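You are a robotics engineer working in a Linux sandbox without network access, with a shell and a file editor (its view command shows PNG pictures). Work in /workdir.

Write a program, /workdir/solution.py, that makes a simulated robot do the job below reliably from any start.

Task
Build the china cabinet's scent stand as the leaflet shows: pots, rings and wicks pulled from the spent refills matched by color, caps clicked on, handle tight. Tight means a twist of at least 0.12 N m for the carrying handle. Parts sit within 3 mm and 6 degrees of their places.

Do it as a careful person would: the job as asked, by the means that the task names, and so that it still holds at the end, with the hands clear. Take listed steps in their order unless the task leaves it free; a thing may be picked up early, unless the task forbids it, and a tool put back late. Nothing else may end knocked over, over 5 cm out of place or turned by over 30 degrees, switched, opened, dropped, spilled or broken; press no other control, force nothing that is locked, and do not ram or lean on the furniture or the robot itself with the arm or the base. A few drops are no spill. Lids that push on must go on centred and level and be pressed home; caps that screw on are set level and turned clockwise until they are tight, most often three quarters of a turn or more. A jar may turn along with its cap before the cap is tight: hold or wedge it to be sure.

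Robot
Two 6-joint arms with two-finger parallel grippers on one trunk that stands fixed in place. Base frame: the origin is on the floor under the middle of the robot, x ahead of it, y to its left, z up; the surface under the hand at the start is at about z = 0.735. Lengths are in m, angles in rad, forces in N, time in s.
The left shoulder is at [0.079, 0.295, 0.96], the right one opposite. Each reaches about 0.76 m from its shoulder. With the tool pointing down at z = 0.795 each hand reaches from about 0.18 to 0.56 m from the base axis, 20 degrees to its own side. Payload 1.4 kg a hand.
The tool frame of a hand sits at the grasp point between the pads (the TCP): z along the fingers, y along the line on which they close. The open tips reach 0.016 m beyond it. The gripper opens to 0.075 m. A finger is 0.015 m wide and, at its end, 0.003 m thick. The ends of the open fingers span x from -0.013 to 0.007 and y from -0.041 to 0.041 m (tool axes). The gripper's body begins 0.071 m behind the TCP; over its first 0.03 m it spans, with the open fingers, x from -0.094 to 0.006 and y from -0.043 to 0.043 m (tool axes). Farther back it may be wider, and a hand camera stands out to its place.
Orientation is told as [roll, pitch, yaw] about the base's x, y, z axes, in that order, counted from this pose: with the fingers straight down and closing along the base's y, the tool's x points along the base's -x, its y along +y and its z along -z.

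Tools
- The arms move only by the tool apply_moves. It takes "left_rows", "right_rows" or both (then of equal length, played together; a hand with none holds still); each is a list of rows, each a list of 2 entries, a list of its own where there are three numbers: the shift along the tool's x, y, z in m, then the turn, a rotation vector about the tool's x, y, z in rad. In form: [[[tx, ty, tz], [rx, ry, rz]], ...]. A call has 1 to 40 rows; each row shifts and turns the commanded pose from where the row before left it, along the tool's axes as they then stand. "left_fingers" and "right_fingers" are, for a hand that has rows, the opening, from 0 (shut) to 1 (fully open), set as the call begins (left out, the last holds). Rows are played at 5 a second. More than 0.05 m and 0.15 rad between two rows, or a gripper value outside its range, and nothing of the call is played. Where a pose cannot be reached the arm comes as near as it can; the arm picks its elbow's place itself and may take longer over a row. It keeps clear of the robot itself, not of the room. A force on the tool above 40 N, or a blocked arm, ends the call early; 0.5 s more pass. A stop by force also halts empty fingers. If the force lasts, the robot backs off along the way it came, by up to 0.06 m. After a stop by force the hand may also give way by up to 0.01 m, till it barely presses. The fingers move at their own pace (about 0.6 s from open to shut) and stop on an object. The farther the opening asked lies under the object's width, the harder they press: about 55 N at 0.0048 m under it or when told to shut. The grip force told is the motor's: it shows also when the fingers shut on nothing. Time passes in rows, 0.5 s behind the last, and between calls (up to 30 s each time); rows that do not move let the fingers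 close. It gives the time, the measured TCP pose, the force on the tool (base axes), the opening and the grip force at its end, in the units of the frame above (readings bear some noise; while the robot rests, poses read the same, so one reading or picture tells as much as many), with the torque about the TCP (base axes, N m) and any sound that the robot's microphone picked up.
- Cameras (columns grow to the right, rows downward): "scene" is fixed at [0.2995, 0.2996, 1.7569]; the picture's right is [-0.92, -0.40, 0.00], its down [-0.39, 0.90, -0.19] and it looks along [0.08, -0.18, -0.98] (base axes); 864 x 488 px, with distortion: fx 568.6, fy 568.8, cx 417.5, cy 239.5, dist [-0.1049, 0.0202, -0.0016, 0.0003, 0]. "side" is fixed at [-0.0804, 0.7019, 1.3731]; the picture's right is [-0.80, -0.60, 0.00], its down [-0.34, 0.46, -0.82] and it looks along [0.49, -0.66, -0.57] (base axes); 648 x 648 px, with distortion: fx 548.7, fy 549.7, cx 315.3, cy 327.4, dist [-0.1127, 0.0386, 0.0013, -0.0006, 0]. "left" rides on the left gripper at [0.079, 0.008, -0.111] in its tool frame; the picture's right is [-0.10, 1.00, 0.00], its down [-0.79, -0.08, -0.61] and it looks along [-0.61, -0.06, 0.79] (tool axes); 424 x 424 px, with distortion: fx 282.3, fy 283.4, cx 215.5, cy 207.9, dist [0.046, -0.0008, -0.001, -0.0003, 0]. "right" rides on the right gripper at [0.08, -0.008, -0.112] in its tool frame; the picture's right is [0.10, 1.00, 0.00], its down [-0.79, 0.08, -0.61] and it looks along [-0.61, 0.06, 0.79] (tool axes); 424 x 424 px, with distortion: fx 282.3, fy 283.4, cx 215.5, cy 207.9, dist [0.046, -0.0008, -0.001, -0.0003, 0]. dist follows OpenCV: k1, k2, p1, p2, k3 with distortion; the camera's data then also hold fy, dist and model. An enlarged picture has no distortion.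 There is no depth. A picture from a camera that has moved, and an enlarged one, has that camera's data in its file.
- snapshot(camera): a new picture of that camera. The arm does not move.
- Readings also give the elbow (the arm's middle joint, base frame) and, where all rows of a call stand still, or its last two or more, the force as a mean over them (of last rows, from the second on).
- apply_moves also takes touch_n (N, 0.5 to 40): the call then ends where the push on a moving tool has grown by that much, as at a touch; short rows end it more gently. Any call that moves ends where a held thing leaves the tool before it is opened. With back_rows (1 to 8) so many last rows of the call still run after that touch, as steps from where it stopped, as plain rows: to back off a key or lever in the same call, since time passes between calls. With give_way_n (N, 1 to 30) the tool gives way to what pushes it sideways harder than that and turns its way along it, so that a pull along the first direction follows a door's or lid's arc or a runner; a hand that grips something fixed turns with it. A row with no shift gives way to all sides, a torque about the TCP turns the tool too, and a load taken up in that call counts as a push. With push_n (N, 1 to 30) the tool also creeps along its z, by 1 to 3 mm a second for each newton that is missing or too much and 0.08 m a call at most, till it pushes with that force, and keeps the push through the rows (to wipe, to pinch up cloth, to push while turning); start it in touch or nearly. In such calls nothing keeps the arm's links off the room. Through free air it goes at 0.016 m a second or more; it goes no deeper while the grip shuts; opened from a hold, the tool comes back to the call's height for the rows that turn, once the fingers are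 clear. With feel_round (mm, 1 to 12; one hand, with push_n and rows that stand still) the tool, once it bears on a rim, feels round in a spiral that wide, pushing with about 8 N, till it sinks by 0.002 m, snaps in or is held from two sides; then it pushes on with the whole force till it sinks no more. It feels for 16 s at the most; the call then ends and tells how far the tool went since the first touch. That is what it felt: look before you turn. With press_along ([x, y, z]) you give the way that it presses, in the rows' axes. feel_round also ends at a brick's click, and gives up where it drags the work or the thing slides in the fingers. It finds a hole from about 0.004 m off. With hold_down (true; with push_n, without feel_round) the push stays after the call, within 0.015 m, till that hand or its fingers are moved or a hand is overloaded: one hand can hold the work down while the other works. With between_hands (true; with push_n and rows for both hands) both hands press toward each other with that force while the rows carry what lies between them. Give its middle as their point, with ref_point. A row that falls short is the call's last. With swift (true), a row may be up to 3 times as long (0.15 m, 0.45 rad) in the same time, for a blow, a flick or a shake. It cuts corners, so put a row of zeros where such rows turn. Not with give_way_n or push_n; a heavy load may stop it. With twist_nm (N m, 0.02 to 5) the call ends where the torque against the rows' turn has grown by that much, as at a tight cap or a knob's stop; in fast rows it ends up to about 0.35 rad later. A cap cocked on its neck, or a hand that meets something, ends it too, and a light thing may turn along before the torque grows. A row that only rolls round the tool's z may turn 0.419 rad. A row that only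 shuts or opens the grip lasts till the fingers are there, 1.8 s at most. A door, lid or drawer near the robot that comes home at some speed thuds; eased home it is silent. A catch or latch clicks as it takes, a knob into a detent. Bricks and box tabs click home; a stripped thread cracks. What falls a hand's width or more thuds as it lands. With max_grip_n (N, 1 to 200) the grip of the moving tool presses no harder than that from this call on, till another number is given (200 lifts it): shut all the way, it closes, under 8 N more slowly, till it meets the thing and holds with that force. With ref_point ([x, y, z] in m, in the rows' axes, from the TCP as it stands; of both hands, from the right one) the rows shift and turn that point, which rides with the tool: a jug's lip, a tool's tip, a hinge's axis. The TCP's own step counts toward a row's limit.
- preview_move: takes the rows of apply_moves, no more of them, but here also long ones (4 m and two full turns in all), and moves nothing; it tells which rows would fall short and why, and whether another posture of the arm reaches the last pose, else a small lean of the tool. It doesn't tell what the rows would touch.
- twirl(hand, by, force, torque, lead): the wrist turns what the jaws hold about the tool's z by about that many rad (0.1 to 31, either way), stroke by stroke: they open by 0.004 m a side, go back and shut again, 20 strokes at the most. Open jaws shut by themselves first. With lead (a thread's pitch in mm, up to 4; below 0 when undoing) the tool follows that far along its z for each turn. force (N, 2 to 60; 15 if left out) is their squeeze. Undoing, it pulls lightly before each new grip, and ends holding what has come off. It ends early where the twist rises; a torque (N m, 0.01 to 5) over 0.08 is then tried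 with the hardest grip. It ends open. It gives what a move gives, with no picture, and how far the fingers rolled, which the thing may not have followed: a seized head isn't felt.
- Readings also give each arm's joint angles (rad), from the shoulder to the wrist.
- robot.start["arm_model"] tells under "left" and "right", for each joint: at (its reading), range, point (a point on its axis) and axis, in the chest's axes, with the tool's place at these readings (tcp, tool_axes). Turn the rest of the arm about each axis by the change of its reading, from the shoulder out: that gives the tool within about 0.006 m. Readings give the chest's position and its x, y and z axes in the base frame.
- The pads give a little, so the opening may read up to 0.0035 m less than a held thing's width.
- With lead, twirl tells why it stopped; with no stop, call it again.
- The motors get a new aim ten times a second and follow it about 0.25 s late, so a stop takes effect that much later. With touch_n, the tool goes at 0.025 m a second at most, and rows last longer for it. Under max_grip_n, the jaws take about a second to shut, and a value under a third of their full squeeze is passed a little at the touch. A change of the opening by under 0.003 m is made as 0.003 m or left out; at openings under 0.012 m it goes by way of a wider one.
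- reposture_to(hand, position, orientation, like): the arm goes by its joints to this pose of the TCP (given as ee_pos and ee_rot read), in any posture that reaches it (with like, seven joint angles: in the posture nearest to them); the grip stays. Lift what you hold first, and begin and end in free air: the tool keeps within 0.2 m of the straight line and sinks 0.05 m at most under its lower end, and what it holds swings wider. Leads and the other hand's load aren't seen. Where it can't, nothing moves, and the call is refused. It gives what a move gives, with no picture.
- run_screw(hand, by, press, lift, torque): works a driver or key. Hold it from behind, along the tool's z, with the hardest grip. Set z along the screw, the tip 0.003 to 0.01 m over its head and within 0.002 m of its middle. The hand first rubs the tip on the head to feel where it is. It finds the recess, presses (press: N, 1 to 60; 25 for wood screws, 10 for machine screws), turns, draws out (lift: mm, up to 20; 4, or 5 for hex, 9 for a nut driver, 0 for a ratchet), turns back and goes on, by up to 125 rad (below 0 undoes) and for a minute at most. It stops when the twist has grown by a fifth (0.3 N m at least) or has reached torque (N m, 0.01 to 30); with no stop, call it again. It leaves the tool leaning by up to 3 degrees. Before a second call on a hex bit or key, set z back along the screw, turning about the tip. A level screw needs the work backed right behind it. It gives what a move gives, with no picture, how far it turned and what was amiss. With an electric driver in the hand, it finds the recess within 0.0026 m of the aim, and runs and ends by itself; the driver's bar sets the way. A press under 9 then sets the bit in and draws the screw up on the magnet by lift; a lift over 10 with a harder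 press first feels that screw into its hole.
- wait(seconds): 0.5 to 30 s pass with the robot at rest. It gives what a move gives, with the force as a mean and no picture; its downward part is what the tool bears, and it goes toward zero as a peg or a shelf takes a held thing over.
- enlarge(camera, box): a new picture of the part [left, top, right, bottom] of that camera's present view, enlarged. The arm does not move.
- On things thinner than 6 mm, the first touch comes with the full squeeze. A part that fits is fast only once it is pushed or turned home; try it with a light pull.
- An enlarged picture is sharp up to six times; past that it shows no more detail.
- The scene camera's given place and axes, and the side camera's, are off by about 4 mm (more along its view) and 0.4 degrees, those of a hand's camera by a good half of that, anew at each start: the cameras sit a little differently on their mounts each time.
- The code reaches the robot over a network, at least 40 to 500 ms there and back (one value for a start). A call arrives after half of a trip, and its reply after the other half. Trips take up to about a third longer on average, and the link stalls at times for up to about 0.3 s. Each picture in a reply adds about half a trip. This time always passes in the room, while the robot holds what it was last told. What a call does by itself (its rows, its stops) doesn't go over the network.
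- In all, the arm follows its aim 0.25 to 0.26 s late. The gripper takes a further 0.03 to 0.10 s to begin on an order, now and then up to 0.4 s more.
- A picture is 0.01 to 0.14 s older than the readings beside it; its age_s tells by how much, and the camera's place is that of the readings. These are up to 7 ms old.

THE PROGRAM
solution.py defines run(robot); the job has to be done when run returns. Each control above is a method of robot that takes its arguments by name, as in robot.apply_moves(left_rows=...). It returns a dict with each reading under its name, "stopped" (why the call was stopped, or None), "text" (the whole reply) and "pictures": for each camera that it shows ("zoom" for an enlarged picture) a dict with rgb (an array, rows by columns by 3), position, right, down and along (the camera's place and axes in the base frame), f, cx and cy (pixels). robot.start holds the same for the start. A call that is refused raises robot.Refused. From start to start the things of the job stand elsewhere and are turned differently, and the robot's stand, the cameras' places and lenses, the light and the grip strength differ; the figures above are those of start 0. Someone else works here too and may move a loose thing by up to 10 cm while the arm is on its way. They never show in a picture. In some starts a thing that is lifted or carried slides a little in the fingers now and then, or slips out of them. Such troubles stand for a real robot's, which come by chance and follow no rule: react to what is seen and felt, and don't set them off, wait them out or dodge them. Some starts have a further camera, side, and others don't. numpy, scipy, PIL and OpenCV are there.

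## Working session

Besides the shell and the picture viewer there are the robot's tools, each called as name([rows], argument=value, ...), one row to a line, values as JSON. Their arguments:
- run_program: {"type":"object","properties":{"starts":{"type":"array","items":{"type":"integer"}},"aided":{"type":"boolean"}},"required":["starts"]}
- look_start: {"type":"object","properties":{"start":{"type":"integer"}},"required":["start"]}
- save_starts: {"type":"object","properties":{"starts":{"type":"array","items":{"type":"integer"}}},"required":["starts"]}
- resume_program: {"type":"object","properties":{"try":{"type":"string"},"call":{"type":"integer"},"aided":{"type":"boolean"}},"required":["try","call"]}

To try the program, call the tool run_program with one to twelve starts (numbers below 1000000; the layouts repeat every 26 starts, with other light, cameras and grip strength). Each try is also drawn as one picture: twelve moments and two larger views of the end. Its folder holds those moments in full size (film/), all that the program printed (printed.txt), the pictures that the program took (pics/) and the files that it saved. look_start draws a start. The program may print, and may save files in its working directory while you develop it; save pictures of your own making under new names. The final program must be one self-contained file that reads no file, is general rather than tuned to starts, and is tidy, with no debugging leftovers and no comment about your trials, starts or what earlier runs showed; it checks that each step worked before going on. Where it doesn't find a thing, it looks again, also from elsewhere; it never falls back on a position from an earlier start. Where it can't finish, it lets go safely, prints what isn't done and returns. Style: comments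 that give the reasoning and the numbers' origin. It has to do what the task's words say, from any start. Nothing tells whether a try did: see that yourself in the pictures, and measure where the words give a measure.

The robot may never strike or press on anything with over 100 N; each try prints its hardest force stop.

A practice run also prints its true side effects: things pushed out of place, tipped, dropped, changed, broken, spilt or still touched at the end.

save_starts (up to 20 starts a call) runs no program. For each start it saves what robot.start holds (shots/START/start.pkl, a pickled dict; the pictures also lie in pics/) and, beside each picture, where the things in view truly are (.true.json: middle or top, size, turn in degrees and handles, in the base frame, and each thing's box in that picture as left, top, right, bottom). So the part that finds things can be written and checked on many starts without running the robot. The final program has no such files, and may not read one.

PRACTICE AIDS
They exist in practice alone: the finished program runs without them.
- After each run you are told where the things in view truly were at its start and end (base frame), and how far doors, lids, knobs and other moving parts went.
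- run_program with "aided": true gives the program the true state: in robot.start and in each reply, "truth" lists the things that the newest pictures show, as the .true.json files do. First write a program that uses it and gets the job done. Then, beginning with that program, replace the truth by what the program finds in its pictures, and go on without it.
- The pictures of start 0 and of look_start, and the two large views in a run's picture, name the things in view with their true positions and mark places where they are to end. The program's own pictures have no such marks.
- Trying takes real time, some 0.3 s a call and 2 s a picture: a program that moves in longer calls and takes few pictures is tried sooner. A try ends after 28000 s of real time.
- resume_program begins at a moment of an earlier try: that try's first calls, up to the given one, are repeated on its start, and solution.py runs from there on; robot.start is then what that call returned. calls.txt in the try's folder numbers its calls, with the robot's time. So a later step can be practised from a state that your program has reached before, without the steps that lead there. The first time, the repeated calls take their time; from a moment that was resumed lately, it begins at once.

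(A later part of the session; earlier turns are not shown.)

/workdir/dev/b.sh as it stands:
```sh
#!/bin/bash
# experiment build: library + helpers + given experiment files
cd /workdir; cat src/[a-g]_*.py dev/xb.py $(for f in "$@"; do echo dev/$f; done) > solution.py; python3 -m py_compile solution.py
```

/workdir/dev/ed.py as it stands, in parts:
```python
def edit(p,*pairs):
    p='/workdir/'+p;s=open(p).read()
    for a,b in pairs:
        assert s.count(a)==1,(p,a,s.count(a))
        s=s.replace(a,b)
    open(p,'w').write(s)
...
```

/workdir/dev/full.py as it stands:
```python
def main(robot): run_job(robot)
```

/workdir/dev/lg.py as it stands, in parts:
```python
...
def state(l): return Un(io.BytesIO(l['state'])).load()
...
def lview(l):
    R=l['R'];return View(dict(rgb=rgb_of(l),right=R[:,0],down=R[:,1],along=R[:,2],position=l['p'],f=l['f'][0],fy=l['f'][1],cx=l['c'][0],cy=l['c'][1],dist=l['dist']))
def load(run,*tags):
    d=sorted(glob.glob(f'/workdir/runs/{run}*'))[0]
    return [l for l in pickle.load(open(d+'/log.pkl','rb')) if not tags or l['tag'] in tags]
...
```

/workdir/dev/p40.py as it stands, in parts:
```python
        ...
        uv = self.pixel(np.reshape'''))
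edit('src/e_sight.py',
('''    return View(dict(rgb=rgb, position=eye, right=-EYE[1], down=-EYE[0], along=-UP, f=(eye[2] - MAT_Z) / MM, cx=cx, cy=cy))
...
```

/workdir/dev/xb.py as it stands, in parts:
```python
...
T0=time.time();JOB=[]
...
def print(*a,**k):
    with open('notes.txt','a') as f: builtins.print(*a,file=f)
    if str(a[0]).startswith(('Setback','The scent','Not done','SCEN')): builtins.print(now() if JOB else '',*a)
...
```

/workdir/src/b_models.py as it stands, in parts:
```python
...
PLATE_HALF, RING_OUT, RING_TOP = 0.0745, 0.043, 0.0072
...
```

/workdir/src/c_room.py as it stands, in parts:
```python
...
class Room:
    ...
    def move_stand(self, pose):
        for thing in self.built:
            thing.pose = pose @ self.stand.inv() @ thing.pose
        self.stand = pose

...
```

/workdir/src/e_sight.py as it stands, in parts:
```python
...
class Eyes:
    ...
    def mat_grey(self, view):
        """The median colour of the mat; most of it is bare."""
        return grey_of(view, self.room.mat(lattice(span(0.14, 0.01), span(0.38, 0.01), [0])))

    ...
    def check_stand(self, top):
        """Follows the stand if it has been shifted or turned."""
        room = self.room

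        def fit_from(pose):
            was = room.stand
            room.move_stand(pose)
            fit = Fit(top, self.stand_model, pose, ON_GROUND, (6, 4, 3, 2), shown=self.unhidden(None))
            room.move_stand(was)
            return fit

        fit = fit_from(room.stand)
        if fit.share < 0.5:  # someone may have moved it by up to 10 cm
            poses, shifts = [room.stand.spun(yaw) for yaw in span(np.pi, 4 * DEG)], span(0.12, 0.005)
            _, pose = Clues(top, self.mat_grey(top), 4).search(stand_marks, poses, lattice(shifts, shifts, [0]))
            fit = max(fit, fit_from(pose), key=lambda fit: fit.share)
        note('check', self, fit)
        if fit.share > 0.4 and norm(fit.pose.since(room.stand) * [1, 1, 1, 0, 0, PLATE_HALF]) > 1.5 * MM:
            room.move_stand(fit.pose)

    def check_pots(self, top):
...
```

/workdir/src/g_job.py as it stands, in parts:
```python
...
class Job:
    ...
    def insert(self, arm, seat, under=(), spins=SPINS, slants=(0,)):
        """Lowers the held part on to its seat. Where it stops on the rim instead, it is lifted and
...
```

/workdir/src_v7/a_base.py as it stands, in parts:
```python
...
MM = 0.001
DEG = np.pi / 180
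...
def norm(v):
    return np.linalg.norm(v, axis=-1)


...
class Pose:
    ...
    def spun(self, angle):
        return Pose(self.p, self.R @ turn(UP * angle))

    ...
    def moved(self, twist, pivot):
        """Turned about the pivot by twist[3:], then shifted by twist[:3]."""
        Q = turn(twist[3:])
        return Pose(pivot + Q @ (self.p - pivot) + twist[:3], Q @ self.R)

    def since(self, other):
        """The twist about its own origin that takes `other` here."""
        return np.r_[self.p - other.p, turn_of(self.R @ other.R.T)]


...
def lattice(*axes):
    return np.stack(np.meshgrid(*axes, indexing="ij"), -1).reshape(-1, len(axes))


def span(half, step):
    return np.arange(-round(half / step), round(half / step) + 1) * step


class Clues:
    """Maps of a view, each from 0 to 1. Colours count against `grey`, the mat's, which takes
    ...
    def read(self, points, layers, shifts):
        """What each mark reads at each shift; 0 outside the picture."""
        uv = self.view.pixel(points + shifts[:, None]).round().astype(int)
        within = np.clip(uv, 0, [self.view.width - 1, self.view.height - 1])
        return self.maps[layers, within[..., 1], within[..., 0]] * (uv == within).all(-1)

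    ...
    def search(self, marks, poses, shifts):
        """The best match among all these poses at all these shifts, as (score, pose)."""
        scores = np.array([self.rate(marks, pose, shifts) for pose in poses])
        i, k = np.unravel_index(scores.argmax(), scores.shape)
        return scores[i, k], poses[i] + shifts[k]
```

View /workdir/pics/m2.png

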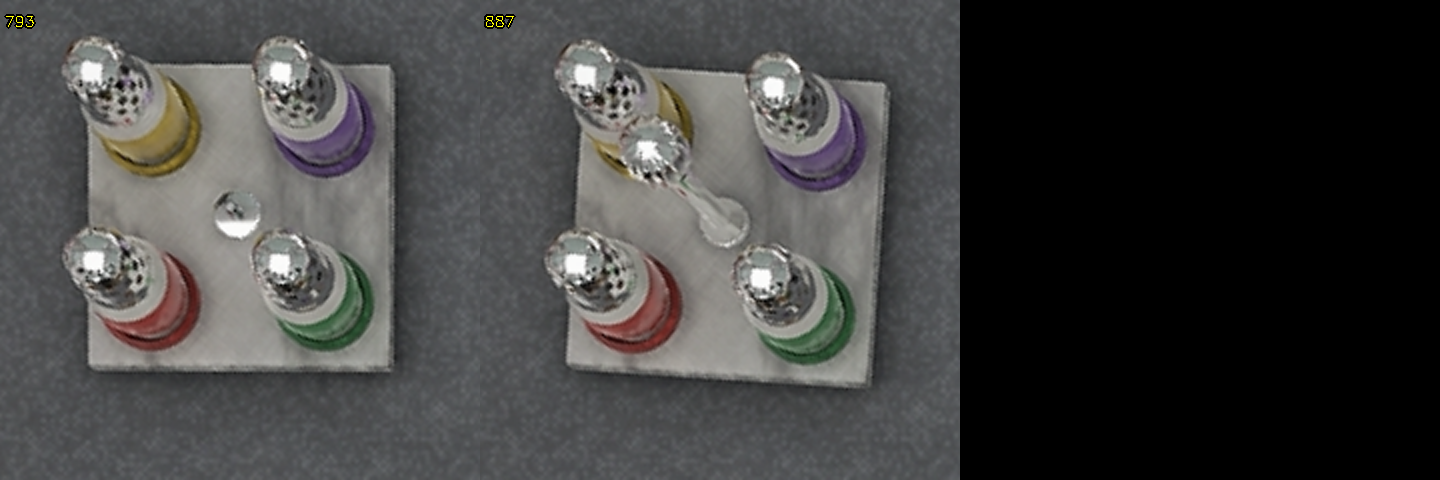

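```bash
cd /workdir; python3 - <<'E'
import sys;sys.path.insert(0,'dev')
from ed import edit
edit('src/e_sight.py',('''        fit = fit_from(room.stand)
        if fit.share < 0.5:  # someone may have moved it by up to 10 cm
            poses, shifts = [room.stand.spun(yaw) for yaw in span(np.pi, 4 * DEG)], span(0.12, 0.005)
            _, pose = Clues(top, self.mat_grey(top), 4).search(stand_marks, poses, lattice(shifts, shifts, [0]))
            fit = max(fit, fit_from(pose), key=lambda fit: fit.share)
        note('check', self, fit)
        if fit.share > 0.4 and norm(fit.pose.since(room.stand) * [1, 1, 1, 0, 0, PLATE_HALF]) > 1.5 * MM:
            room.move_stand(fit.pose)
''','''        def moved(fit):
            return norm(fit.pose.since(room.stand) * [1, 1, 1, 0, 0, PLATE_HALF]) > 1.5 * MM

        fit = fit_from(room.stand)
        if fit.share < 0.5 or moved(fit):  # someone may have moved it by up to 10 cm
            poses, shifts = [room.stand.spun(yaw) for yaw in span(np.pi, 4 * DEG)], span(0.12, 0.005)
            _, pose = Clues(top, self.mat_grey(top), 4).search(stand_marks, poses, lattice(shifts, shifts, [0]))
            # The pots hide the edges by where they were at a fit's start, so each fit is run again from its end.
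            fit = max((fit_from(first.pose) for first in (fit, fit_from(pose))), key=lambda fit: fit.hits)
        note('check', self, fit)
        if fit.share > 0.4 and moved(fit):
            room.move_stand(fit.pose)
'''))
E
cat > dev/q57.py <<'E'
exec(open('/workdir/dev/lg.py').read())
import time
def note(tag,*a):
    if tag=='check': print(f'   share {a[1].share:.2f}/{a[1].count}',end=' ')
rng=np.random.default_rng(0)
for run in ('053_start273','028_start117','031_start116','031_start128','034_start75','038_start210','038_start223','050_start205','053_start272','053_start276'):
    L=load(run,'top');l=L[-1];v=lview(l)
    eyes,=state(L[-1]);r=eyes.room;s0=state([x for x in L if x['n']<l['n']-40][-1])[0].room.stand
    T=[t['centre'] for t in l['truth'] or [] if 'handle' in t['name']];T0=[t['centre'] for t in L[0]['truth'] or [] if 'stand' in t['name'] and 'marble' in t['name']]
    print(run,T,T0)
    for k in range(5):
        r.move_stand(s0.moved(np.r_[rng.normal(size=2)*.002*k**1.5,0,0,0,rng.normal()*1.5*k*DEG],s0.p));t0=time.time()
        eyes.check_stand(v);d=r.stand.since(s0);print(np.round(d[:2]*1e3,1),round(d[5]/DEG,1),round(time.time()-t0,1))
E
OMP_NUM_THREADS=1 python3 dev/q57.py
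```

```text
053_start273 [] []
   share 0.67/581 [-3.2 -2.7] -3.8 1.4
   share 0.66/579 [-3.2 -2.7] -3.8 1.3
   share 0.66/579 [-3.2 -2.7] -3.8 1.4
   share 0.67/580 [-3.2 -2.7] -3.8 1.4
   share 0.67/579 [-3.2 -2.7] -3.8 1.4
028_start117 [[0.532, 0.048, 0.827]] []
   share 0.65/643 [0. 0.] 0.0 0.1
   share 0.65/659 [-0.1 -0.1] 0.3 1.4
   share 0.65/635 [-0.1 -0.1] 0.3 1.3
   share 0.65/658 [-0.1 -0.2] 0.3 1.4
   share 0.65/657 [-0.1 -0.1] 0.3 1.3
031_start116 [[0.379, -0.004, 0.827]] []
   share 0.68/593 [-1.1 -2.3] -2.3 1.4
   share 0.68/594 [-1.1 -2.3] -2.3 1.4
   share 0.69/594 [-1.1 -2.3] -2.3 1.5
   share 0.68/594 [-1.1 -2.3] -2.3 1.4
   share 0.68/589 [-1.1 -2.3] -2.3 1.5
031_start128 [[0.48, 0.148, 0.827]] []
   share 0.67/590 [0.9 0.1] -2.5 1.4
   share 0.68/587 [0.9 0.1] -2.5 1.4
   share 0.67/591 [0.9 0.1] -2.5 1.5
   share 0.67/591 [0.9 0.1] -2.5 1.4
   share 0.67/592 [0.9 0.1] -2.5 1.5
034_start75 [[0.433, 0.101, 0.827]] []
   share 0.99/320 [3.2 3.6] -7.7 0.9
   share 0.99/320 [3.2 3.6] -7.7 1.0
   share 0.99/321 [3.2 3.6] -7.7 0.9
   share 0.99/320 [3.2 3.6] -7.7 0.9
   share 0.99/320 [3.2 3.6] -7.7 0.9
038_start210 [[0.429, -0.052, 0.827]] []
   share 0.64/584 [-0.9  1.3] -2.1 1.5
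   share 0.64/582 [-0.9  1.3] -2.1 1.5
   share 0.64/586 [-0.9  1.4] -2.1 1.6
   share 0.63/587 [-0.9  1.4] -2.1 1.5
   share 0.64/586 [-0.9  1.3] -2.1 1.5
038_start223 [[0.478, 0.046, 0.827]] []
   share 0.69/467 [-1.4 -1.4] -1.1 1.4
   share 0.70/470 [-1.4 -1.4] -1.1 1.4
   share 0.69/475 [-1.4 -1.4] -1.1 1.4
   share 0.68/476 [-1.4 -1.4] -1.1 1.3
   share 0.70/470 [-1.4 -1.5] -1.1 1.4
050_start205 [[0.429, 0.096, 0.827]] []
   share 0.69/663 [-0.6 -0.9] -1.4 1.5
   share 0.68/667 [-0.6 -0.9] -1.4 1.6
   share 0.68/663 [-0.6 -0.9] -1.4 1.4
   share 0.69/667 [-0.6 -0.9] -1.4 1.5
   share 0.69/667 [-0.6 -0.9] -1.4 1.5
053_start272 [] []
   share 0.79/421 [0. 0.] 0.0 0.1
   share 0.80/445 [ 0.3 -0.1] -0.5 1.5
   share 0.80/446 [ 0.3 -0.1] -0.5 1.4
   share 0.80/446 [ 0.3 -0.1] -0.5 1.5
   share 0.80/446 [ 0.3 -0.1] -0.5 1.4
053_start276 [] []
   share 0.70/526 [0. 0.] 0.0 0.2
   share 0.65/578 [ 0.3 -0.1] 0.3 1.5
   share 0.67/565 [ 0.3 -0.1] 0.4 1.5
   share 0.65/582 [ 0.3 -0.1] 0.3 1.5
   share 0.66/578 [ 0.3 -0.1] 0.4 1.5
```

```bash
cd /workdir; dev/b.sh full.py
```

```text
(no output)
```

run_program(starts=[284,285,286,287,288,289,290,291,292,293,294,295], aided=false)

```text
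start 284: the program ran to its end; ended at 1389 s after 744 calls; force stops 0; side effects: none; picture: runs/054_start284/film.png
truly, at the start (base frame, m): yellow scent pot middle [0.348, 0.065, 0.773], turned 106.0 degrees; yellow wick middle [0.415, 0.382, 0.788], turned -99.0 degrees; purple scent pot middle [0.402, 0.313, 0.773], turned 167.0 degrees; purple wick middle [0.415, -0.088, 0.788], turned -93.0 degrees; red scent pot middle [0.485, 0.002, 0.773], turned -90.0 degrees; red wick middle [0.49, 0.477, 0.788], turned -87.0 degrees; green scent pot middle [0.517, 0.267, 0.773], turned 158.0 degrees; green wick middle [0.49, -0.183, 0.788], turned -81.0 degrees; pierced cap middle [0.611, 0.299, 0.759], turned 119.0 degrees; pierced cap middle [0.641, 0.058, 0.759], turned 56.0 degrees; pierced cap middle [0.732, 0.441, 0.751], turned -131.0 degrees; pierced cap middle [0.588, -0.131, 0.759], turned -137.0 degrees; carrying handle middle [0.615, 0.147, 0.808], turned 0.0 degrees; lemon refill bottle middle [0.415, 0.382, 0.773], turned -99.0 degrees; marble scent stand middle [0.48, 0.147, 0.758], turned -90.0 degrees; grey baize board middle [0.5, 0.147, 0.745], turned -90.0 degrees
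truly, at the end (base frame, m): yellow scent pot middle [0.524, 0.19, 0.789], turned 129.0 degrees; yellow wick middle [0.525, 0.191, 0.807], turned -123.0 degrees; purple scent pot middle [0.524, 0.104, 0.789], turned 143.0 degrees; purple wick middle [0.524, 0.105, 0.807], turned -80.0 degrees; red scent pot middle [0.437, 0.189, 0.789], turned -66.0 degrees; red wick middle [0.437, 0.189, 0.807], turned -124.0 degrees; green scent pot middle [0.438, 0.104, 0.789], turned 121.0 degrees; green wick middle [0.438, 0.104, 0.807], turned -60.0 degrees; pierced cap middle [0.524, 0.19, 0.832], turned 174.0 degrees; pierced cap middle [0.437, 0.189, 0.832], turned -144.0 degrees; pierced cap middle [0.438, 0.104, 0.832], turned -180.0 degrees; pierced cap middle [0.524, 0.104, 0.832], turned 156.0 degrees; carrying handle middle [0.48, 0.147, 0.827], turned 38.0 degrees; lemon refill bottle middle [0.418, 0.382, 0.773], turned -99.0 degrees; cherry refill bottle middle [0.493, 0.476, 0.773], turned -87.0 degrees
[ 134 t  229 r  337 c  38] Setback: the left arm stopped: stopped in row 4 (left hand): the held thing left the tool; the commanded pose is now the measured one.
[ 744 t 1386 r 2295 c 169] The scent stand is built.

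start 285: the program ran to its end; ended at 1331 s after 854 calls; force stops 0; side effects: none; picture: runs/054_start285/film.png
truly, at the start (base frame, m): yellow scent pot middle [0.424, -0.076, 0.773], turned -98.0 degrees; yellow wick middle [0.415, 0.282, 0.788], turned -99.0 degrees; purple scent pot middle [0.353, 0.193, 0.773], turned 176.0 degrees; purple wick middle [0.415, -0.188, 0.788], turned -93.0 degrees; red scent pot middle [0.527, -0.1, 0.773], turned -168.0 degrees; red wick middle [0.49, 0.377, 0.788], turned -87.0 degrees; green scent pot middle [0.485, 0.192, 0.773], turned -90.0 degrees; green wick middle [0.49, -0.283, 0.788], turned -81.0 degrees; pierced cap middle [0.549, 0.181, 0.759], turned 132.0 degrees; pierced cap middle [0.603, -0.043, 0.759], turned 166.0 degrees; pierced cap middle [0.633, 0.275, 0.759], turned -48.0 degrees; pierced cap middle [0.565, -0.225, 0.759], turned -15.0 degrees; carrying handle middle [0.615, 0.047, 0.808], turned 0.0 degrees; lemon refill bottle middle [0.415, 0.282, 0.773], turned -99.0 degrees; cherry refill bottle middle [0.49, 0.377, 0.773], turned -87.0 degrees; pine refill bottle middle [0.49, -0.283, 0.773], turned -81.0 degrees
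truly, at the end (base frame, m): yellow scent pot middle [0.524, 0.089, 0.789], turned -86.0 degrees; yellow wick middle [0.524, 0.089, 0.807], turned -124.0 degrees; purple scent pot middle [0.524, 0.004, 0.789], turned 152.0 degrees; purple wick middle [0.524, 0.003, 0.807], turned -80.0 degrees; red scent pot middle [0.438, 0.089, 0.789], turned -145.0 degrees; red wick middle [0.438, 0.088, 0.807], turned -148.0 degrees; green scent pot middle [0.438, 0.005, 0.789], turned -114.0 degrees; green wick middle [0.438, 0.005, 0.807], turned -32.0 degrees; pierced cap middle [0.524, 0.089, 0.832], turned 54.0 degrees; pierced cap middle [0.438, 0.005, 0.832], turned -168.0 degrees; pierced cap middle [0.438, 0.089, 0.832], turned 126.0 degrees; pierced cap middle [0.524, 0.004, 0.832], turned 179.0 degrees; carrying handle middle [0.48, 0.047, 0.827], turned 24.0 degrees; lemon refill bottle middle [0.415, 0.282, 0.773], turned -101.0 degrees; cherry refill bottle middle [0.491, 0.379, 0.773], turned -91.0 degrees; pine refill bottle middle [0.49, -0.282, 0.773], turned -72.0 degrees
[ 854 t 1330 r 2360 c 219] The scent stand is built.

start 286: the program ran to its end; ended at 1276 s after 789 calls; force stops 0; side effects: none; picture: runs/054_start286/film.png
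truly, at the start (base frame, m): yellow scent pot middle [0.294, -0.001, 0.773], turned -42.0 degrees; yellow wick middle [0.365, 0.382, 0.788], turned -99.0 degrees; purple scent pot middle [0.35, 0.292, 0.773], turned -90.0 degrees; purple wick middle [0.365, -0.088, 0.788], turned -93.0 degrees; red scent pot middle [0.404, 0.016, 0.773], turned -54.0 degrees; red wick middle [0.44, 0.477, 0.788], turned -87.0 degrees; green scent pot middle [0.417, 0.305, 0.773], turned 102.0 degrees; green wick middle [0.44, -0.183, 0.788], turned -81.0 degrees; pierced cap middle [0.497, 0.281, 0.759], turned 100.0 degrees; pierced cap middle [0.505, -0.007, 0.759], turned -8.0 degrees; pierced cap middle [0.541, 0.37, 0.759], turned -106.0 degrees; pierced cap middle [0.476, -0.076, 0.759], turned 26.0 degrees; carrying handle middle [0.565, 0.147, 0.808], turned 0.0 degrees; lilac refill bottle middle [0.365, -0.088, 0.773], turned -93.0 degrees; lemon refill bottle middle [0.365, 0.382, 0.773], turned -99.0 degrees; pine refill bottle middle [0.44, -0.183, 0.773], turned -81.0 degrees
truly, at the end (base frame, m): yellow scent pot middle [0.473, 0.189, 0.789], turned -7.0 degrees; yellow wick middle [0.473, 0.19, 0.807], turned -131.0 degrees; purple scent pot middle [0.472, 0.104, 0.789], turned -115.0 degrees; purple wick middle [0.472, 0.104, 0.807], turned -71.0 degrees; red scent pot middle [0.387, 0.19, 0.789], turned -43.0 degrees; red wick middle [0.386, 0.19, 0.807], turned -127.0 degrees; green scent pot middle [0.386, 0.104, 0.789], turned 67.0 degrees; green wick middle [0.386, 0.103, 0.807], turned -49.0 degrees; pierced cap middle [0.473, 0.189, 0.832], turned 48.0 degrees; pierced cap middle [0.386, 0.104, 0.832], turned 126.0 degrees; pierced cap middle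 [0.387, 0.19, 0.832], turned -175.0 degrees; pierced cap middle [0.472, 0.104, 0.832], turned 53.0 degrees; carrying handle middle [0.43, 0.147, 0.827], turned 30.0 degrees; lemon refill bottle middle [0.365, 0.382, 0.773], turned -97.0 degrees; cherry refill bottle middle [0.442, 0.476, 0.773], turned -87.0 degrees; pine refill bottle middle [0.445, -0.181, 0.773], turned -84.0 degrees
[ 645 t  993 r 1678 c 170] Setback: the left arm stopped: stopped in row 4 (left hand): the held thing left the tool; the commanded pose is now the measured one.
[ 789 t 1275 r 2193 c 200] The scent stand is built.

start 287: the program ran to its end; ended at 1330 s after 819 calls; force stops 0; side effects: none; picture: runs/054_start287/film.png
truly, at the start (base frame, m): yellow scent pot middle [0.33, -0.066, 0.773], turned 96.0 degrees; yellow wick middle [0.365, 0.332, 0.788], turned -99.0 degrees; purple scent pot middle [0.315, 0.22, 0.773], turned -9.0 degrees; purple wick middle [0.365, -0.138, 0.788], turned -93.0 degrees; red scent pot middle [0.481, -0.059, 0.773], turned -56.0 degrees; red wick middle [0.44, 0.427, 0.788], turned -87.0 degrees; green scent pot middle [0.41, 0.246, 0.773], turned 2.0 degrees; green wick middle [0.44, -0.233, 0.788], turned -81.0 degrees; pierced cap middle [0.524, 0.226, 0.759], turned 46.0 degrees; pierced cap middle [0.573, 0.023, 0.759], turned -27.0 degrees; pierced cap middle [0.496, 0.289, 0.759], turned 0.0 degrees; pierced cap middle [0.574, -0.09, 0.759], turned 27.0 degrees; carrying handle middle [0.565, 0.097, 0.808], turned 0.0 degrees; lemon refill bottle middle [0.365, 0.332, 0.773], turned -99.0 degrees; marble scent stand middle [0.43, 0.097, 0.758], turned -90.0 degrees; grey baize board middle [0.45, 0.097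, 0.745], turned -90.0 degrees
truly, at the end (base frame, m): yellow scent pot middle [0.474, 0.138, 0.789], turned 118.0 degrees; yellow wick middle [0.474, 0.138, 0.807], turned -129.0 degrees; purple scent pot middle [0.471, 0.051, 0.789], turned -34.0 degrees; purple wick middle [0.471, 0.051, 0.807], turned -64.0 degrees; red scent pot middle [0.388, 0.14, 0.789], turned -46.0 degrees; red wick middle [0.387, 0.14, 0.807], turned -127.0 degrees; green scent pot middle [0.386, 0.054, 0.789], turned -24.0 degrees; green wick middle [0.386, 0.054, 0.807], turned -55.0 degrees; pierced cap middle [0.471, 0.051, 0.832], turned 119.0 degrees; pierced cap middle [0.386, 0.054, 0.832], turned -67.0 degrees; pierced cap middle [0.474, 0.138, 0.832], turned 131.0 degrees; pierced cap middle [0.388, 0.14, 0.832], turned 64.0 degrees; carrying handle middle [0.429, 0.096, 0.827], turned 34.0 degrees; lemon refill bottle middle [0.365, 0.331, 0.773], turned -100.0 degrees; cherry refill bottle middle [0.441, 0.425, 0.773], turned -89.0 degrees; pine refill bottle middle [0.442, -0.23, 0.773], turned -82.0 degrees
[ 819 t 1328 r 2243 c 214] The scent stand is built.

start 288: the program ran to its end; ended at 1279 s after 836 calls; force stops 0; side effects: none; picture: runs/054_start288/film.png
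truly, at the start (base frame, m): yellow scent pot middle [0.372, -0.186, 0.773], turned -166.0 degrees; yellow wick middle [0.365, 0.182, 0.788], turned -99.0 degrees; purple scent pot middle [0.358, 0.083, 0.773], turned 73.0 degrees; purple wick middle [0.365, -0.288, 0.788], turned -93.0 degrees; red scent pot middle [0.435, -0.198, 0.773], turned -90.0 degrees; red wick middle [0.44, 0.277, 0.788], turned -87.0 degrees; green scent pot middle [0.438, 0.073, 0.773], turned -18.0 degrees; green wick middle [0.44, -0.383, 0.788], turned -81.0 degrees; pierced cap middle [0.47, 0.136, 0.759], turned -96.0 degrees; pierced cap middle [0.635, -0.127, 0.751], turned 95.0 degrees; pierced cap middle [0.576, 0.176, 0.759], turned -105.0 degrees; pierced cap middle [0.596, -0.265, 0.759], turned 174.0 degrees; carrying handle middle [0.565, -0.053, 0.808], turned 0.0 degrees; cherry refill bottle middle [0.44, 0.277, 0.773], turned -87.0 degrees; lilac refill bottle middle [0.365, -0.288, 0.773], turned -93.0 degrees; lemon refill bottle middle [0.365, 0.182, 0.773], turned -99.0 degrees
truly, at the end (base frame, m): yellow scent pot middle [0.474, -0.01, 0.789], turned -154.0 degrees; yellow wick middle [0.474, -0.01, 0.807], turned -107.0 degrees; purple scent pot middle [0.475, -0.096, 0.789], turned 49.0 degrees; purple wick middle [0.475, -0.096, 0.807], turned -79.0 degrees; red scent pot middle [0.388, -0.01, 0.789], turned -65.0 degrees; red wick middle [0.388, -0.01, 0.807], turned -131.0 degrees; green scent pot middle [0.388, -0.096, 0.789], turned -30.0 degrees; green wick middle [0.388, -0.097, 0.807], turned -32.0 degrees; pierced cap middle [0.474, -0.01, 0.832], turned 168.0 degrees; pierced cap middle [0.388, -0.096, 0.832], turned -42.0 degrees; pierced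 cap middle [0.475, -0.096, 0.832], turned -72.0 degrees; pierced cap middle [0.388, -0.01, 0.832], turned -48.0 degrees; carrying handle middle [0.431, -0.053, 0.827], turned 56.0 degrees; lilac refill bottle middle [0.366, -0.288, 0.773], turned -94.0 degrees; pine refill bottle middle [0.443, -0.382, 0.773], turned -80.0 degrees; cherry refill bottle middle [0.443, 0.278, 0.773], turned -87.0 degrees
[ 474 t  685 r 1190 c 108] Setback: the cap is not where it was.
[ 836 t 1278 r 2295 c 194] The scent stand is built.

start 289: the program ran to its end; ended at 1292 s after 840 calls; force stops 0; side effects: none; picture: runs/054_start289/film.png
truly, at the start (base frame, m): yellow scent pot middle [0.302, -0.106, 0.773], turned 21.0 degrees; yellow wick middle [0.365, 0.282, 0.788], turned -99.0 degrees; purple scent pot middle [0.334, 0.217, 0.773], turned 163.0 degrees; purple wick middle [0.365, -0.188, 0.788], turned -93.0 degrees; red scent pot middle [0.416, -0.08, 0.773], turned -4.0 degrees; red wick middle [0.44, 0.377, 0.788], turned -87.0 degrees; green scent pot middle [0.412, 0.165, 0.773], turned -172.0 degrees; green wick middle [0.44, -0.283, 0.788], turned -81.0 degrees; pierced cap middle [0.578, 0.201, 0.759], turned -76.0 degrees; pierced cap middle [0.54, -0.054, 0.759], turned 157.0 degrees; pierced cap middle [0.489, 0.239, 0.759], turned -86.0 degrees; pierced cap middle [0.579, -0.19, 0.759], turned 61.0 degrees; carrying handle middle [0.565, 0.047, 0.808], turned 0.0 degrees; lilac refill bottle middle [0.365, -0.188, 0.773], turned -93.0 degrees; pine refill bottle middle [0.44, -0.283, 0.773], turned -81.0 degrees; cherry refill bottle middle [0.44, 0.377, 0.773], turned -87.0 degrees
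truly, at the end (base frame, m): yellow scent pot middle [0.474, 0.088, 0.789], turned 56.0 degrees; yellow wick middle [0.474, 0.088, 0.807], turned -133.0 degrees; purple scent pot middle [0.471, 0.002, 0.789], turned 136.0 degrees; purple wick middle [0.471, 0.003, 0.807], turned -69.0 degrees; red scent pot middle [0.388, 0.09, 0.789], turned 18.0 degrees; red wick middle [0.388, 0.089, 0.807], turned -139.0 degrees; green scent pot middle [0.386, 0.004, 0.789], turned 175.0 degrees; green wick middle [0.386, 0.004, 0.807], turned -35.0 degrees; pierced cap middle [0.471, 0.002, 0.832], turned 178.0 degrees; pierced cap middle [0.386, 0.004, 0.832], turned -55.0 degrees; pierced cap middle [0.474, 0.088, 0.832], turned -163.0 degrees; pierced cap middle [0.388, 0.09, 0.832], turned -175.0 degrees; carrying handle middle [0.429, 0.046, 0.827], turned 29.0 degrees; lemon refill bottle middle [0.365, 0.284, 0.773], turned -101.0 degrees; cherry refill bottle middle [0.443, 0.377, 0.773], turned -89.0 degrees; pine refill bottle middle [0.442, -0.284, 0.773], turned -72.0 degrees
[ 604 t  890 r 1557 c 173] Setback: the cap is not where it was.
[ 840 t 1292 r 2288 c 226] The scent stand is built.

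start 290: the program ran to its end; ended at 1385 s after 764 calls; force stops 0; side effects: none; picture: runs/054_start290/film.png
truly, at the start (base frame, m): yellow scent pot middle [0.347, -0.167, 0.773], turned -90.0 degrees; yellow wick middle [0.365, 0.232, 0.788], turned -99.0 degrees; purple scent pot middle [0.35, 0.142, 0.773], turned -90.0 degrees; purple wick middle [0.365, -0.238, 0.788], turned -93.0 degrees; red scent pot middle [0.498, -0.141, 0.773], turned -35.0 degrees; red wick middle [0.44, 0.327, 0.788], turned -87.0 degrees; green scent pot middle [0.475, 0.125, 0.773], turned 172.0 degrees; green wick middle [0.44, -0.333, 0.788], turned -81.0 degrees; pierced cap middle [0.545, 0.127, 0.764], turned 0.0 degrees; pierced cap middle [0.561, -0.058, 0.759], turned -113.0 degrees; pierced cap middle [0.645, 0.126, 0.751], turned -42.0 degrees; pierced cap middle [0.524, -0.216, 0.759], turned -69.0 degrees; carrying handle middle [0.565, -0.003, 0.808], turned 0.0 degrees; lilac refill bottle middle [0.365, -0.238, 0.773], turned -93.0 degrees; cherry refill bottle middle [0.44, 0.327, 0.773], turned -87.0 degrees; lemon refill bottle middle [0.365, 0.232, 0.773], turned -99.0 degrees
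truly, at the end (base frame, m): yellow scent pot middle [0.473, 0.04, 0.789], turned -67.0 degrees; purple scent pot middle [0.474, -0.046, 0.789], turned -114.0 degrees; purple wick middle [0.474, -0.046, 0.807], turned -73.0 degrees; red scent pot middle [0.387, 0.041, 0.789], turned -16.0 degrees; green scent pot middle [0.388, -0.046, 0.789], turned 147.0 degrees; green wick middle [0.387, -0.045, 0.807], turned -35.0 degrees; pierced cap middle [0.473, 0.04, 0.832], turned -12.0 degrees; pierced cap middle [0.387, 0.041, 0.832], turned 150.0 degrees; pierced cap middle [0.388, -0.046, 0.832], turned -120.0 degrees; pierced cap middle [0.474, -0.046, 0.832], turned -138.0 degrees; carrying handle middle [0.43, -0.003, 0.827], turned 43.0 degrees; lilac refill bottle middle [0.368, -0.238, 0.773], turned -95.0 degrees; pine refill bottle middle [0.439, -0.333, 0.773], turned -78.0 degrees; lemon refill bottle middle [0.366, 0.233, 0.773], turned -96.0 degrees; cherry refill bottle middle [0.44, 0.329, 0.773], turned -86.0 degrees
[  97 t  180 r  283 c  33] Setback: the red pot is not where it was.
[ 764 t 1382 r 2288 c 188] The scent stand is built.

start 291: the program ran to its end; ended at 1244 s after 800 calls; force stops 0; side effects: none; picture: runs/054_start291/film.png
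truly, at the start (base frame, m): yellow scent pot middle [0.368, -0.119, 0.773], turned 162.0 degrees; yellow wick middle [0.365, 0.282, 0.788], turned -99.0 degrees; purple scent pot middle [0.337, 0.189, 0.773], turned 101.0 degrees; purple wick middle [0.365, -0.188, 0.788], turned -93.0 degrees; red scent pot middle [0.473, -0.069, 0.773], turned -84.0 degrees; red wick middle [0.44, 0.377, 0.788], turned -87.0 degrees; green scent pot middle [0.434, 0.17, 0.773], turned 146.0 degrees; green wick middle [0.44, -0.283, 0.788], turned -81.0 degrees; pierced cap middle [0.497, 0.189, 0.759], turned 103.0 degrees; pierced cap middle [0.606, -0.034, 0.759], turned 100.0 degrees; pierced cap middle [0.58, 0.276, 0.759], turned 156.0 degrees; pierced cap middle [0.552, -0.176, 0.759], turned -153.0 degrees; carrying handle middle [0.565, 0.047, 0.808], turned 0.0 degrees; lilac refill bottle middle [0.365, -0.188, 0.773], turned -93.0 degrees; pine refill bottle middle [0.44, -0.283, 0.773], turned -81.0 degrees; cherry refill bottle middle [0.44, 0.377, 0.773], turned -87.0 degrees
truly, at the end (base frame, m): yellow scent pot middle [0.473, 0.088, 0.789], turned -174.0 degrees; yellow wick middle [0.473, 0.089, 0.807], turned -126.0 degrees; purple scent pot middle [0.473, 0.003, 0.789], turned 89.0 degrees; purple wick middle [0.473, 0.003, 0.807], turned -68.0 degrees; red scent pot middle [0.388, 0.089, 0.789], turned -74.0 degrees; red wick middle [0.388, 0.089, 0.807], turned -138.0 degrees; green scent pot middle [0.386, 0.003, 0.789], turned 132.0 degrees; green wick middle [0.386, 0.002, 0.807], turned -50.0 degrees; pierced cap middle [0.473, 0.088, 0.832], turned 162.0 degrees; pierced cap middle [0.386, 0.003, 0.832], turned -126.0 degrees; pierced cap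 middle [0.388, 0.089, 0.832], turned 83.0 degrees; pierced cap middle [0.473, 0.003, 0.832], turned -36.0 degrees; carrying handle middle [0.43, 0.046, 0.827], turned 29.0 degrees; lemon refill bottle middle [0.366, 0.282, 0.773], turned -101.0 degrees; cherry refill bottle middle [0.444, 0.377, 0.773], turned -89.0 degrees; pine refill bottle middle [0.443, -0.281, 0.773], turned -82.0 degrees
[ 800 t 1243 r 2045 c 194] The scent stand is built.

start 292: the program ran to its end; ended at 1228 s after 910 calls; force stops 0; side effects: none; picture: runs/054_start292/film.png
truly, at the start (base frame, m): yellow scent pot middle [0.35, -0.048, 0.773], turned -90.0 degrees; yellow wick middle [0.365, 0.332, 0.788], turned -99.0 degrees; purple scent pot middle [0.39, 0.245, 0.773], turned -166.0 degrees; purple wick middle [0.365, -0.138, 0.788], turned -93.0 degrees; red scent pot middle [0.419, -0.048, 0.773], turned -139.0 degrees; red wick middle [0.44, 0.427, 0.788], turned -87.0 degrees; green scent pot middle [0.48, 0.233, 0.773], turned 30.0 degrees; green wick middle [0.44, -0.233, 0.788], turned -81.0 degrees; pierced cap middle [0.545, 0.227, 0.764], turned 0.0 degrees; pierced cap middle [0.563, -0.051, 0.759], turned 91.0 degrees; pierced cap middle [0.588, 0.303, 0.759], turned 159.0 degrees; pierced cap middle [0.56, -0.184, 0.759], turned -1.0 degrees; carrying handle middle [0.565, 0.097, 0.808], turned 0.0 degrees; lilac refill bottle middle [0.365, -0.138, 0.773], turned -93.0 degrees; pine refill bottle middle [0.44, -0.233, 0.773], turned -81.0 degrees; lemon refill bottle middle [0.365, 0.332, 0.773], turned -99.0 degrees
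truly, at the end (base frame, m): yellow scent pot middle [0.474, 0.14, 0.789], turned -66.0 degrees; yellow wick middle [0.475, 0.14, 0.807], turned -123.0 degrees; purple scent pot middle [0.473, 0.053, 0.789], turned -178.0 degrees; purple wick middle [0.473, 0.054, 0.807], turned -46.0 degrees; red scent pot middle [0.387, 0.14, 0.789], turned -128.0 degrees; red wick middle [0.387, 0.141, 0.807], turned -136.0 degrees; green scent pot middle [0.387, 0.055, 0.789], turned -6.0 degrees; green wick middle [0.385, 0.055, 0.807], turned -47.0 degrees; pierced cap middle [0.474, 0.14, 0.832], turned -12.0 degrees; pierced cap middle [0.557, -0.051, 0.759], turned 180.0 degrees; pierced cap middle [0.387, 0.14, 0.832], turned 156.0 degrees; pierced cap middle [0.473, 0.053, 0.832], turned 35.0 degrees; carrying handle middle [0.565, 0.097, 0.808], turned 0.0 degrees; lemon refill bottle middle [0.367, 0.332, 0.773], turned -99.0 degrees; cherry refill bottle middle [0.439, 0.43, 0.773], turned -85.0 degrees; pine refill bottle middle [0.44, -0.23, 0.773], turned -82.0 degrees
[ 263 t  360 r  629 c  72] Setback: the right arm stopped: stopped in row 8 (right hand): the held thing left the tool; the commanded pose is now the measured one.
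[ 460 t  644 r 1199 c 141] Setback: the cap is not where it was.
[ 568 t  817 r 1520 c 204] Setback: the cap is not where it was.
[ 679 t  976 r 1826 c 260] Setback: the cap is not where it was.
[ 734 t 1041 r 1949 c 282] Setback: out of the left arm's reach.
[ 745 t 1051 r 1973 c 290] Setback: out of the left arm's reach.
[ 756 t 1062 r 1997 c 299] Setback: out of the left arm's reach.
[ 767 t 1073 r 2024 c 308] Setback: out of the left arm's reach.
[ 778 t 1084 r 2049 c 316] Setback: out of the left arm's reach.
[ 789 t 1094 r 2074 c 325] Setback: out of the left arm's reach.
[ 800 t 1104 r 2102 c 334] Setback: out of the left arm's reach.
[ 811 t 1116 r 2129 c 344] Setback: out of the left arm's reach.
[ 822 t 1128 r 2156 c 353] Setback: out of the left arm's reach.
[ 833 t 1139 r 2184 c 363] Setback: out of the left arm's reach.
[ 844 t 1151 r 2211 c 372] Setback: out of the left arm's reach.
[ 855 t 1162 r 2239 c 382] Setback: out of the left arm's reach.
[ 866 t 1174 r 2265 c 392] Setback: out of the left arm's reach.
[ 877 t 1185 r 2291 c 400] Setback: out of the left arm's reach.
[ 888 t 1196 r 2319 c 411] Setback: out of the left arm's reach.
[ 899 t 1209 r 2343 c 420] Setback: out of the left arm's reach.
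[ 910 t 1220 r 2365 c 428] Not done: green cap, handle, purple empty refill

start 293: the program ran to its end; ended at 1232 s after 800 calls; force stops 0; side effects: none; picture: runs/054_start293/film.png
truly, at the start (base frame, m): yellow scent pot middle [0.315, -0.011, 0.773], turned 31.0 degrees; yellow wick middle [0.365, 0.382, 0.788], turned -99.0 degrees; purple scent pot middle [0.33, 0.305, 0.773], turned -142.0 degrees; purple wick middle [0.365, -0.088, 0.788], turned -93.0 degrees; red scent pot middle [0.493, 0.027, 0.773], turned 48.0 degrees; red wick middle [0.44, 0.477, 0.788], turned -87.0 degrees; green scent pot middle [0.461, 0.294, 0.773], turned -13.0 degrees; green wick middle [0.44, -0.183, 0.788], turned -81.0 degrees; pierced cap middle [0.605, 0.332, 0.759], turned 93.0 degrees; pierced cap middle [0.553, 0.099, 0.759], turned 170.0 degrees; pierced cap middle [0.516, 0.349, 0.759], turned 180.0 degrees; pierced cap middle [0.651, -0.002, 0.751], turned 61.0 degrees; carrying handle middle [0.565, 0.147, 0.808], turned 0.0 degrees; marble scent stand middle [0.43, 0.147, 0.758], turned -90.0 degrees; grey baize board middle [0.45, 0.147, 0.745], turned -90.0 degrees; lemon refill bottle middle [0.365, 0.382, 0.773], turned -99.0 degrees
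truly, at the end (base frame, m): yellow scent pot middle [0.474, 0.19, 0.789], turned 67.0 degrees; yellow wick middle [0.473, 0.191, 0.807], turned -127.0 degrees; purple scent pot middle [0.474, 0.104, 0.789], turned -178.0 degrees; purple wick middle [0.473, 0.103, 0.807], turned -67.0 degrees; red scent pot middle [0.387, 0.19, 0.789], turned 72.0 degrees; red wick middle [0.387, 0.19, 0.807], turned -123.0 degrees; green scent pot middle [0.387, 0.104, 0.789], turned -37.0 degrees; green wick middle [0.388, 0.105, 0.807], turned -27.0 degrees; pierced cap middle [0.387, 0.19, 0.832], turned 162.0 degrees; pierced cap middle [0.474, 0.104, 0.832], turned 150.0 degrees; pierced cap middle [0.474, 0.19, 0.832], turned 168.0 degrees; pierced cap middle [0.387, 0.104, 0.832], turned -144.0 degrees; carrying handle middle [0.43, 0.147, 0.827], turned 31.0 degrees; lemon refill bottle middle [0.367, 0.381, 0.773], turned -99.0 degrees; cherry refill bottle middle [0.442, 0.475, 0.773], turned -86.0 degrees; pine refill bottle middle [0.443, -0.182, 0.773], turned -82.0 degrees
[ 800 t 1231 r 2188 c 215] The scent stand is built.

start 294: the program ran to its end; ended at 1415 s after 770 calls; force stops 0; side effects: none; picture: runs/054_start294/film.png
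truly, at the start (base frame, m): yellow scent pot middle [0.328, -0.089, 0.773], turned -45.0 degrees; yellow wick middle [0.365, 0.282, 0.788], turned -99.0 degrees; purple scent pot middle [0.35, 0.192, 0.773], turned -90.0 degrees; purple wick middle [0.365, -0.188, 0.788], turned -93.0 degrees; red scent pot middle [0.435, -0.098, 0.773], turned -90.0 degrees; red wick middle [0.44, 0.377, 0.788], turned -87.0 degrees; green scent pot middle [0.451, 0.227, 0.773], turned 115.0 degrees; green wick middle [0.44, -0.283, 0.788], turned -81.0 degrees; pierced cap middle [0.597, 0.194, 0.759], turned -6.0 degrees; pierced cap middle [0.492, -0.067, 0.759], turned 7.0 degrees; pierced cap middle [0.6, 0.292, 0.759], turned -30.0 degrees; pierced cap middle [0.565, -0.213, 0.759], turned -39.0 degrees; carrying handle middle [0.565, 0.047, 0.808], turned 0.0 degrees; lilac refill bottle middle [0.365, -0.188, 0.773], turned -93.0 degrees; pine refill bottle middle [0.44, -0.283, 0.773], turned -81.0 degrees; cherry refill bottle middle [0.44, 0.377, 0.773], turned -87.0 degrees
truly, at the end (base frame, m): yellow scent pot middle [0.473, 0.091, 0.789], turned -9.0 degrees; yellow wick middle [0.474, 0.092, 0.807], turned -126.0 degrees; purple scent pot middle [0.474, 0.005, 0.789], turned -101.0 degrees; purple wick middle [0.473, 0.004, 0.807], turned -97.0 degrees; red scent pot middle [0.387, 0.09, 0.789], turned -42.0 degrees; red wick middle [0.387, 0.09, 0.807], turned -138.0 degrees; green scent pot middle [0.388, 0.004, 0.789], turned 79.0 degrees; green wick middle [0.388, 0.004, 0.807], turned -24.0 degrees; pierced cap middle [0.388, 0.004, 0.832], turned 175.0 degrees; pierced cap middle [0.473, 0.091, 0.832], turned -120.0 degrees; pierced cap middle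 [0.387, 0.09, 0.832], turned -180.0 degrees; pierced cap middle [0.474, 0.005, 0.832], turned -102.0 degrees; carrying handle middle [0.43, 0.047, 0.827], turned 24.0 degrees; lemon refill bottle middle [0.365, 0.282, 0.773], turned -100.0 degrees; cherry refill bottle middle [0.442, 0.378, 0.773], turned -89.0 degrees; pine refill bottle middle [0.441, -0.282, 0.773], turned -75.0 degrees
[ 770 t 1413 r 2355 c 217] The scent stand is built.

start 295: the program ran to its end; ended at 1301 s after 773 calls; force stops 0; side effects: none; picture: runs/054_start295/film.png
truly, at the start (base frame, m): yellow scent pot middle [0.419, -0.113, 0.773], turned -37.0 degrees; yellow wick middle [0.415, 0.282, 0.788], turned -99.0 degrees; purple scent pot middle [0.427, 0.177, 0.773], turned -93.0 degrees; purple wick middle [0.415, -0.188, 0.788], turned -93.0 degrees; red scent pot middle [0.485, -0.098, 0.773], turned -90.0 degrees; red wick middle [0.49, 0.377, 0.788], turned -87.0 degrees; green scent pot middle [0.509, 0.204, 0.773], turned -136.0 degrees; green wick middle [0.49, -0.283, 0.788], turned -81.0 degrees; pierced cap middle [0.718, 0.242, 0.751], turned 35.0 degrees; pierced cap middle [0.727, -0.058, 0.751], turned -149.0 degrees; pierced cap middle [0.634, 0.291, 0.759], turned 170.0 degrees; pierced cap middle [0.642, -0.149, 0.759], turned -154.0 degrees; carrying handle middle [0.615, 0.047, 0.808], turned 0.0 degrees; lilac refill bottle middle [0.415, -0.188, 0.773], turned -93.0 degrees; lemon refill bottle middle [0.415, 0.282, 0.773], turned -99.0 degrees; cherry refill bottle middle [0.49, 0.377, 0.773], turned -87.0 degrees
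truly, at the end (base frame, m): yellow scent pot middle [0.523, 0.089, 0.789], turned -38.0 degrees; yellow wick middle [0.522, 0.089, 0.807], turned -128.0 degrees; purple scent pot middle [0.524, 0.005, 0.789], turned -103.0 degrees; purple wick middle [0.524, 0.005, 0.807], turned -78.0 degrees; red scent pot middle [0.438, 0.089, 0.789], turned -62.0 degrees; red wick middle [0.438, 0.089, 0.807], turned -138.0 degrees; green scent pot middle [0.438, 0.005, 0.789], turned -163.0 degrees; green wick middle [0.437, 0.004, 0.807], turned -42.0 degrees; pierced cap middle [0.438, 0.089, 0.832], turned -30.0 degrees; pierced cap middle [0.438, 0.005, 0.832], turned 144.0 degrees; pierced cap middle [0.523, 0.089, 0.832], turned 54.0 degrees; pierced cap middle [0.524, 0.005, 0.832], turned -90.0 degrees; carrying handle middle [0.48, 0.047, 0.827], turned 23.0 degrees; lemon refill bottle middle [0.414, 0.282, 0.773], turned -105.0 degrees; cherry refill bottle middle [0.493, 0.378, 0.773], turned -95.0 degrees; lilac refill bottle middle [0.413, -0.188, 0.773], turned -96.0 degrees
[ 773 t 1300 r 2182 c 178] The scent stand is built.
```

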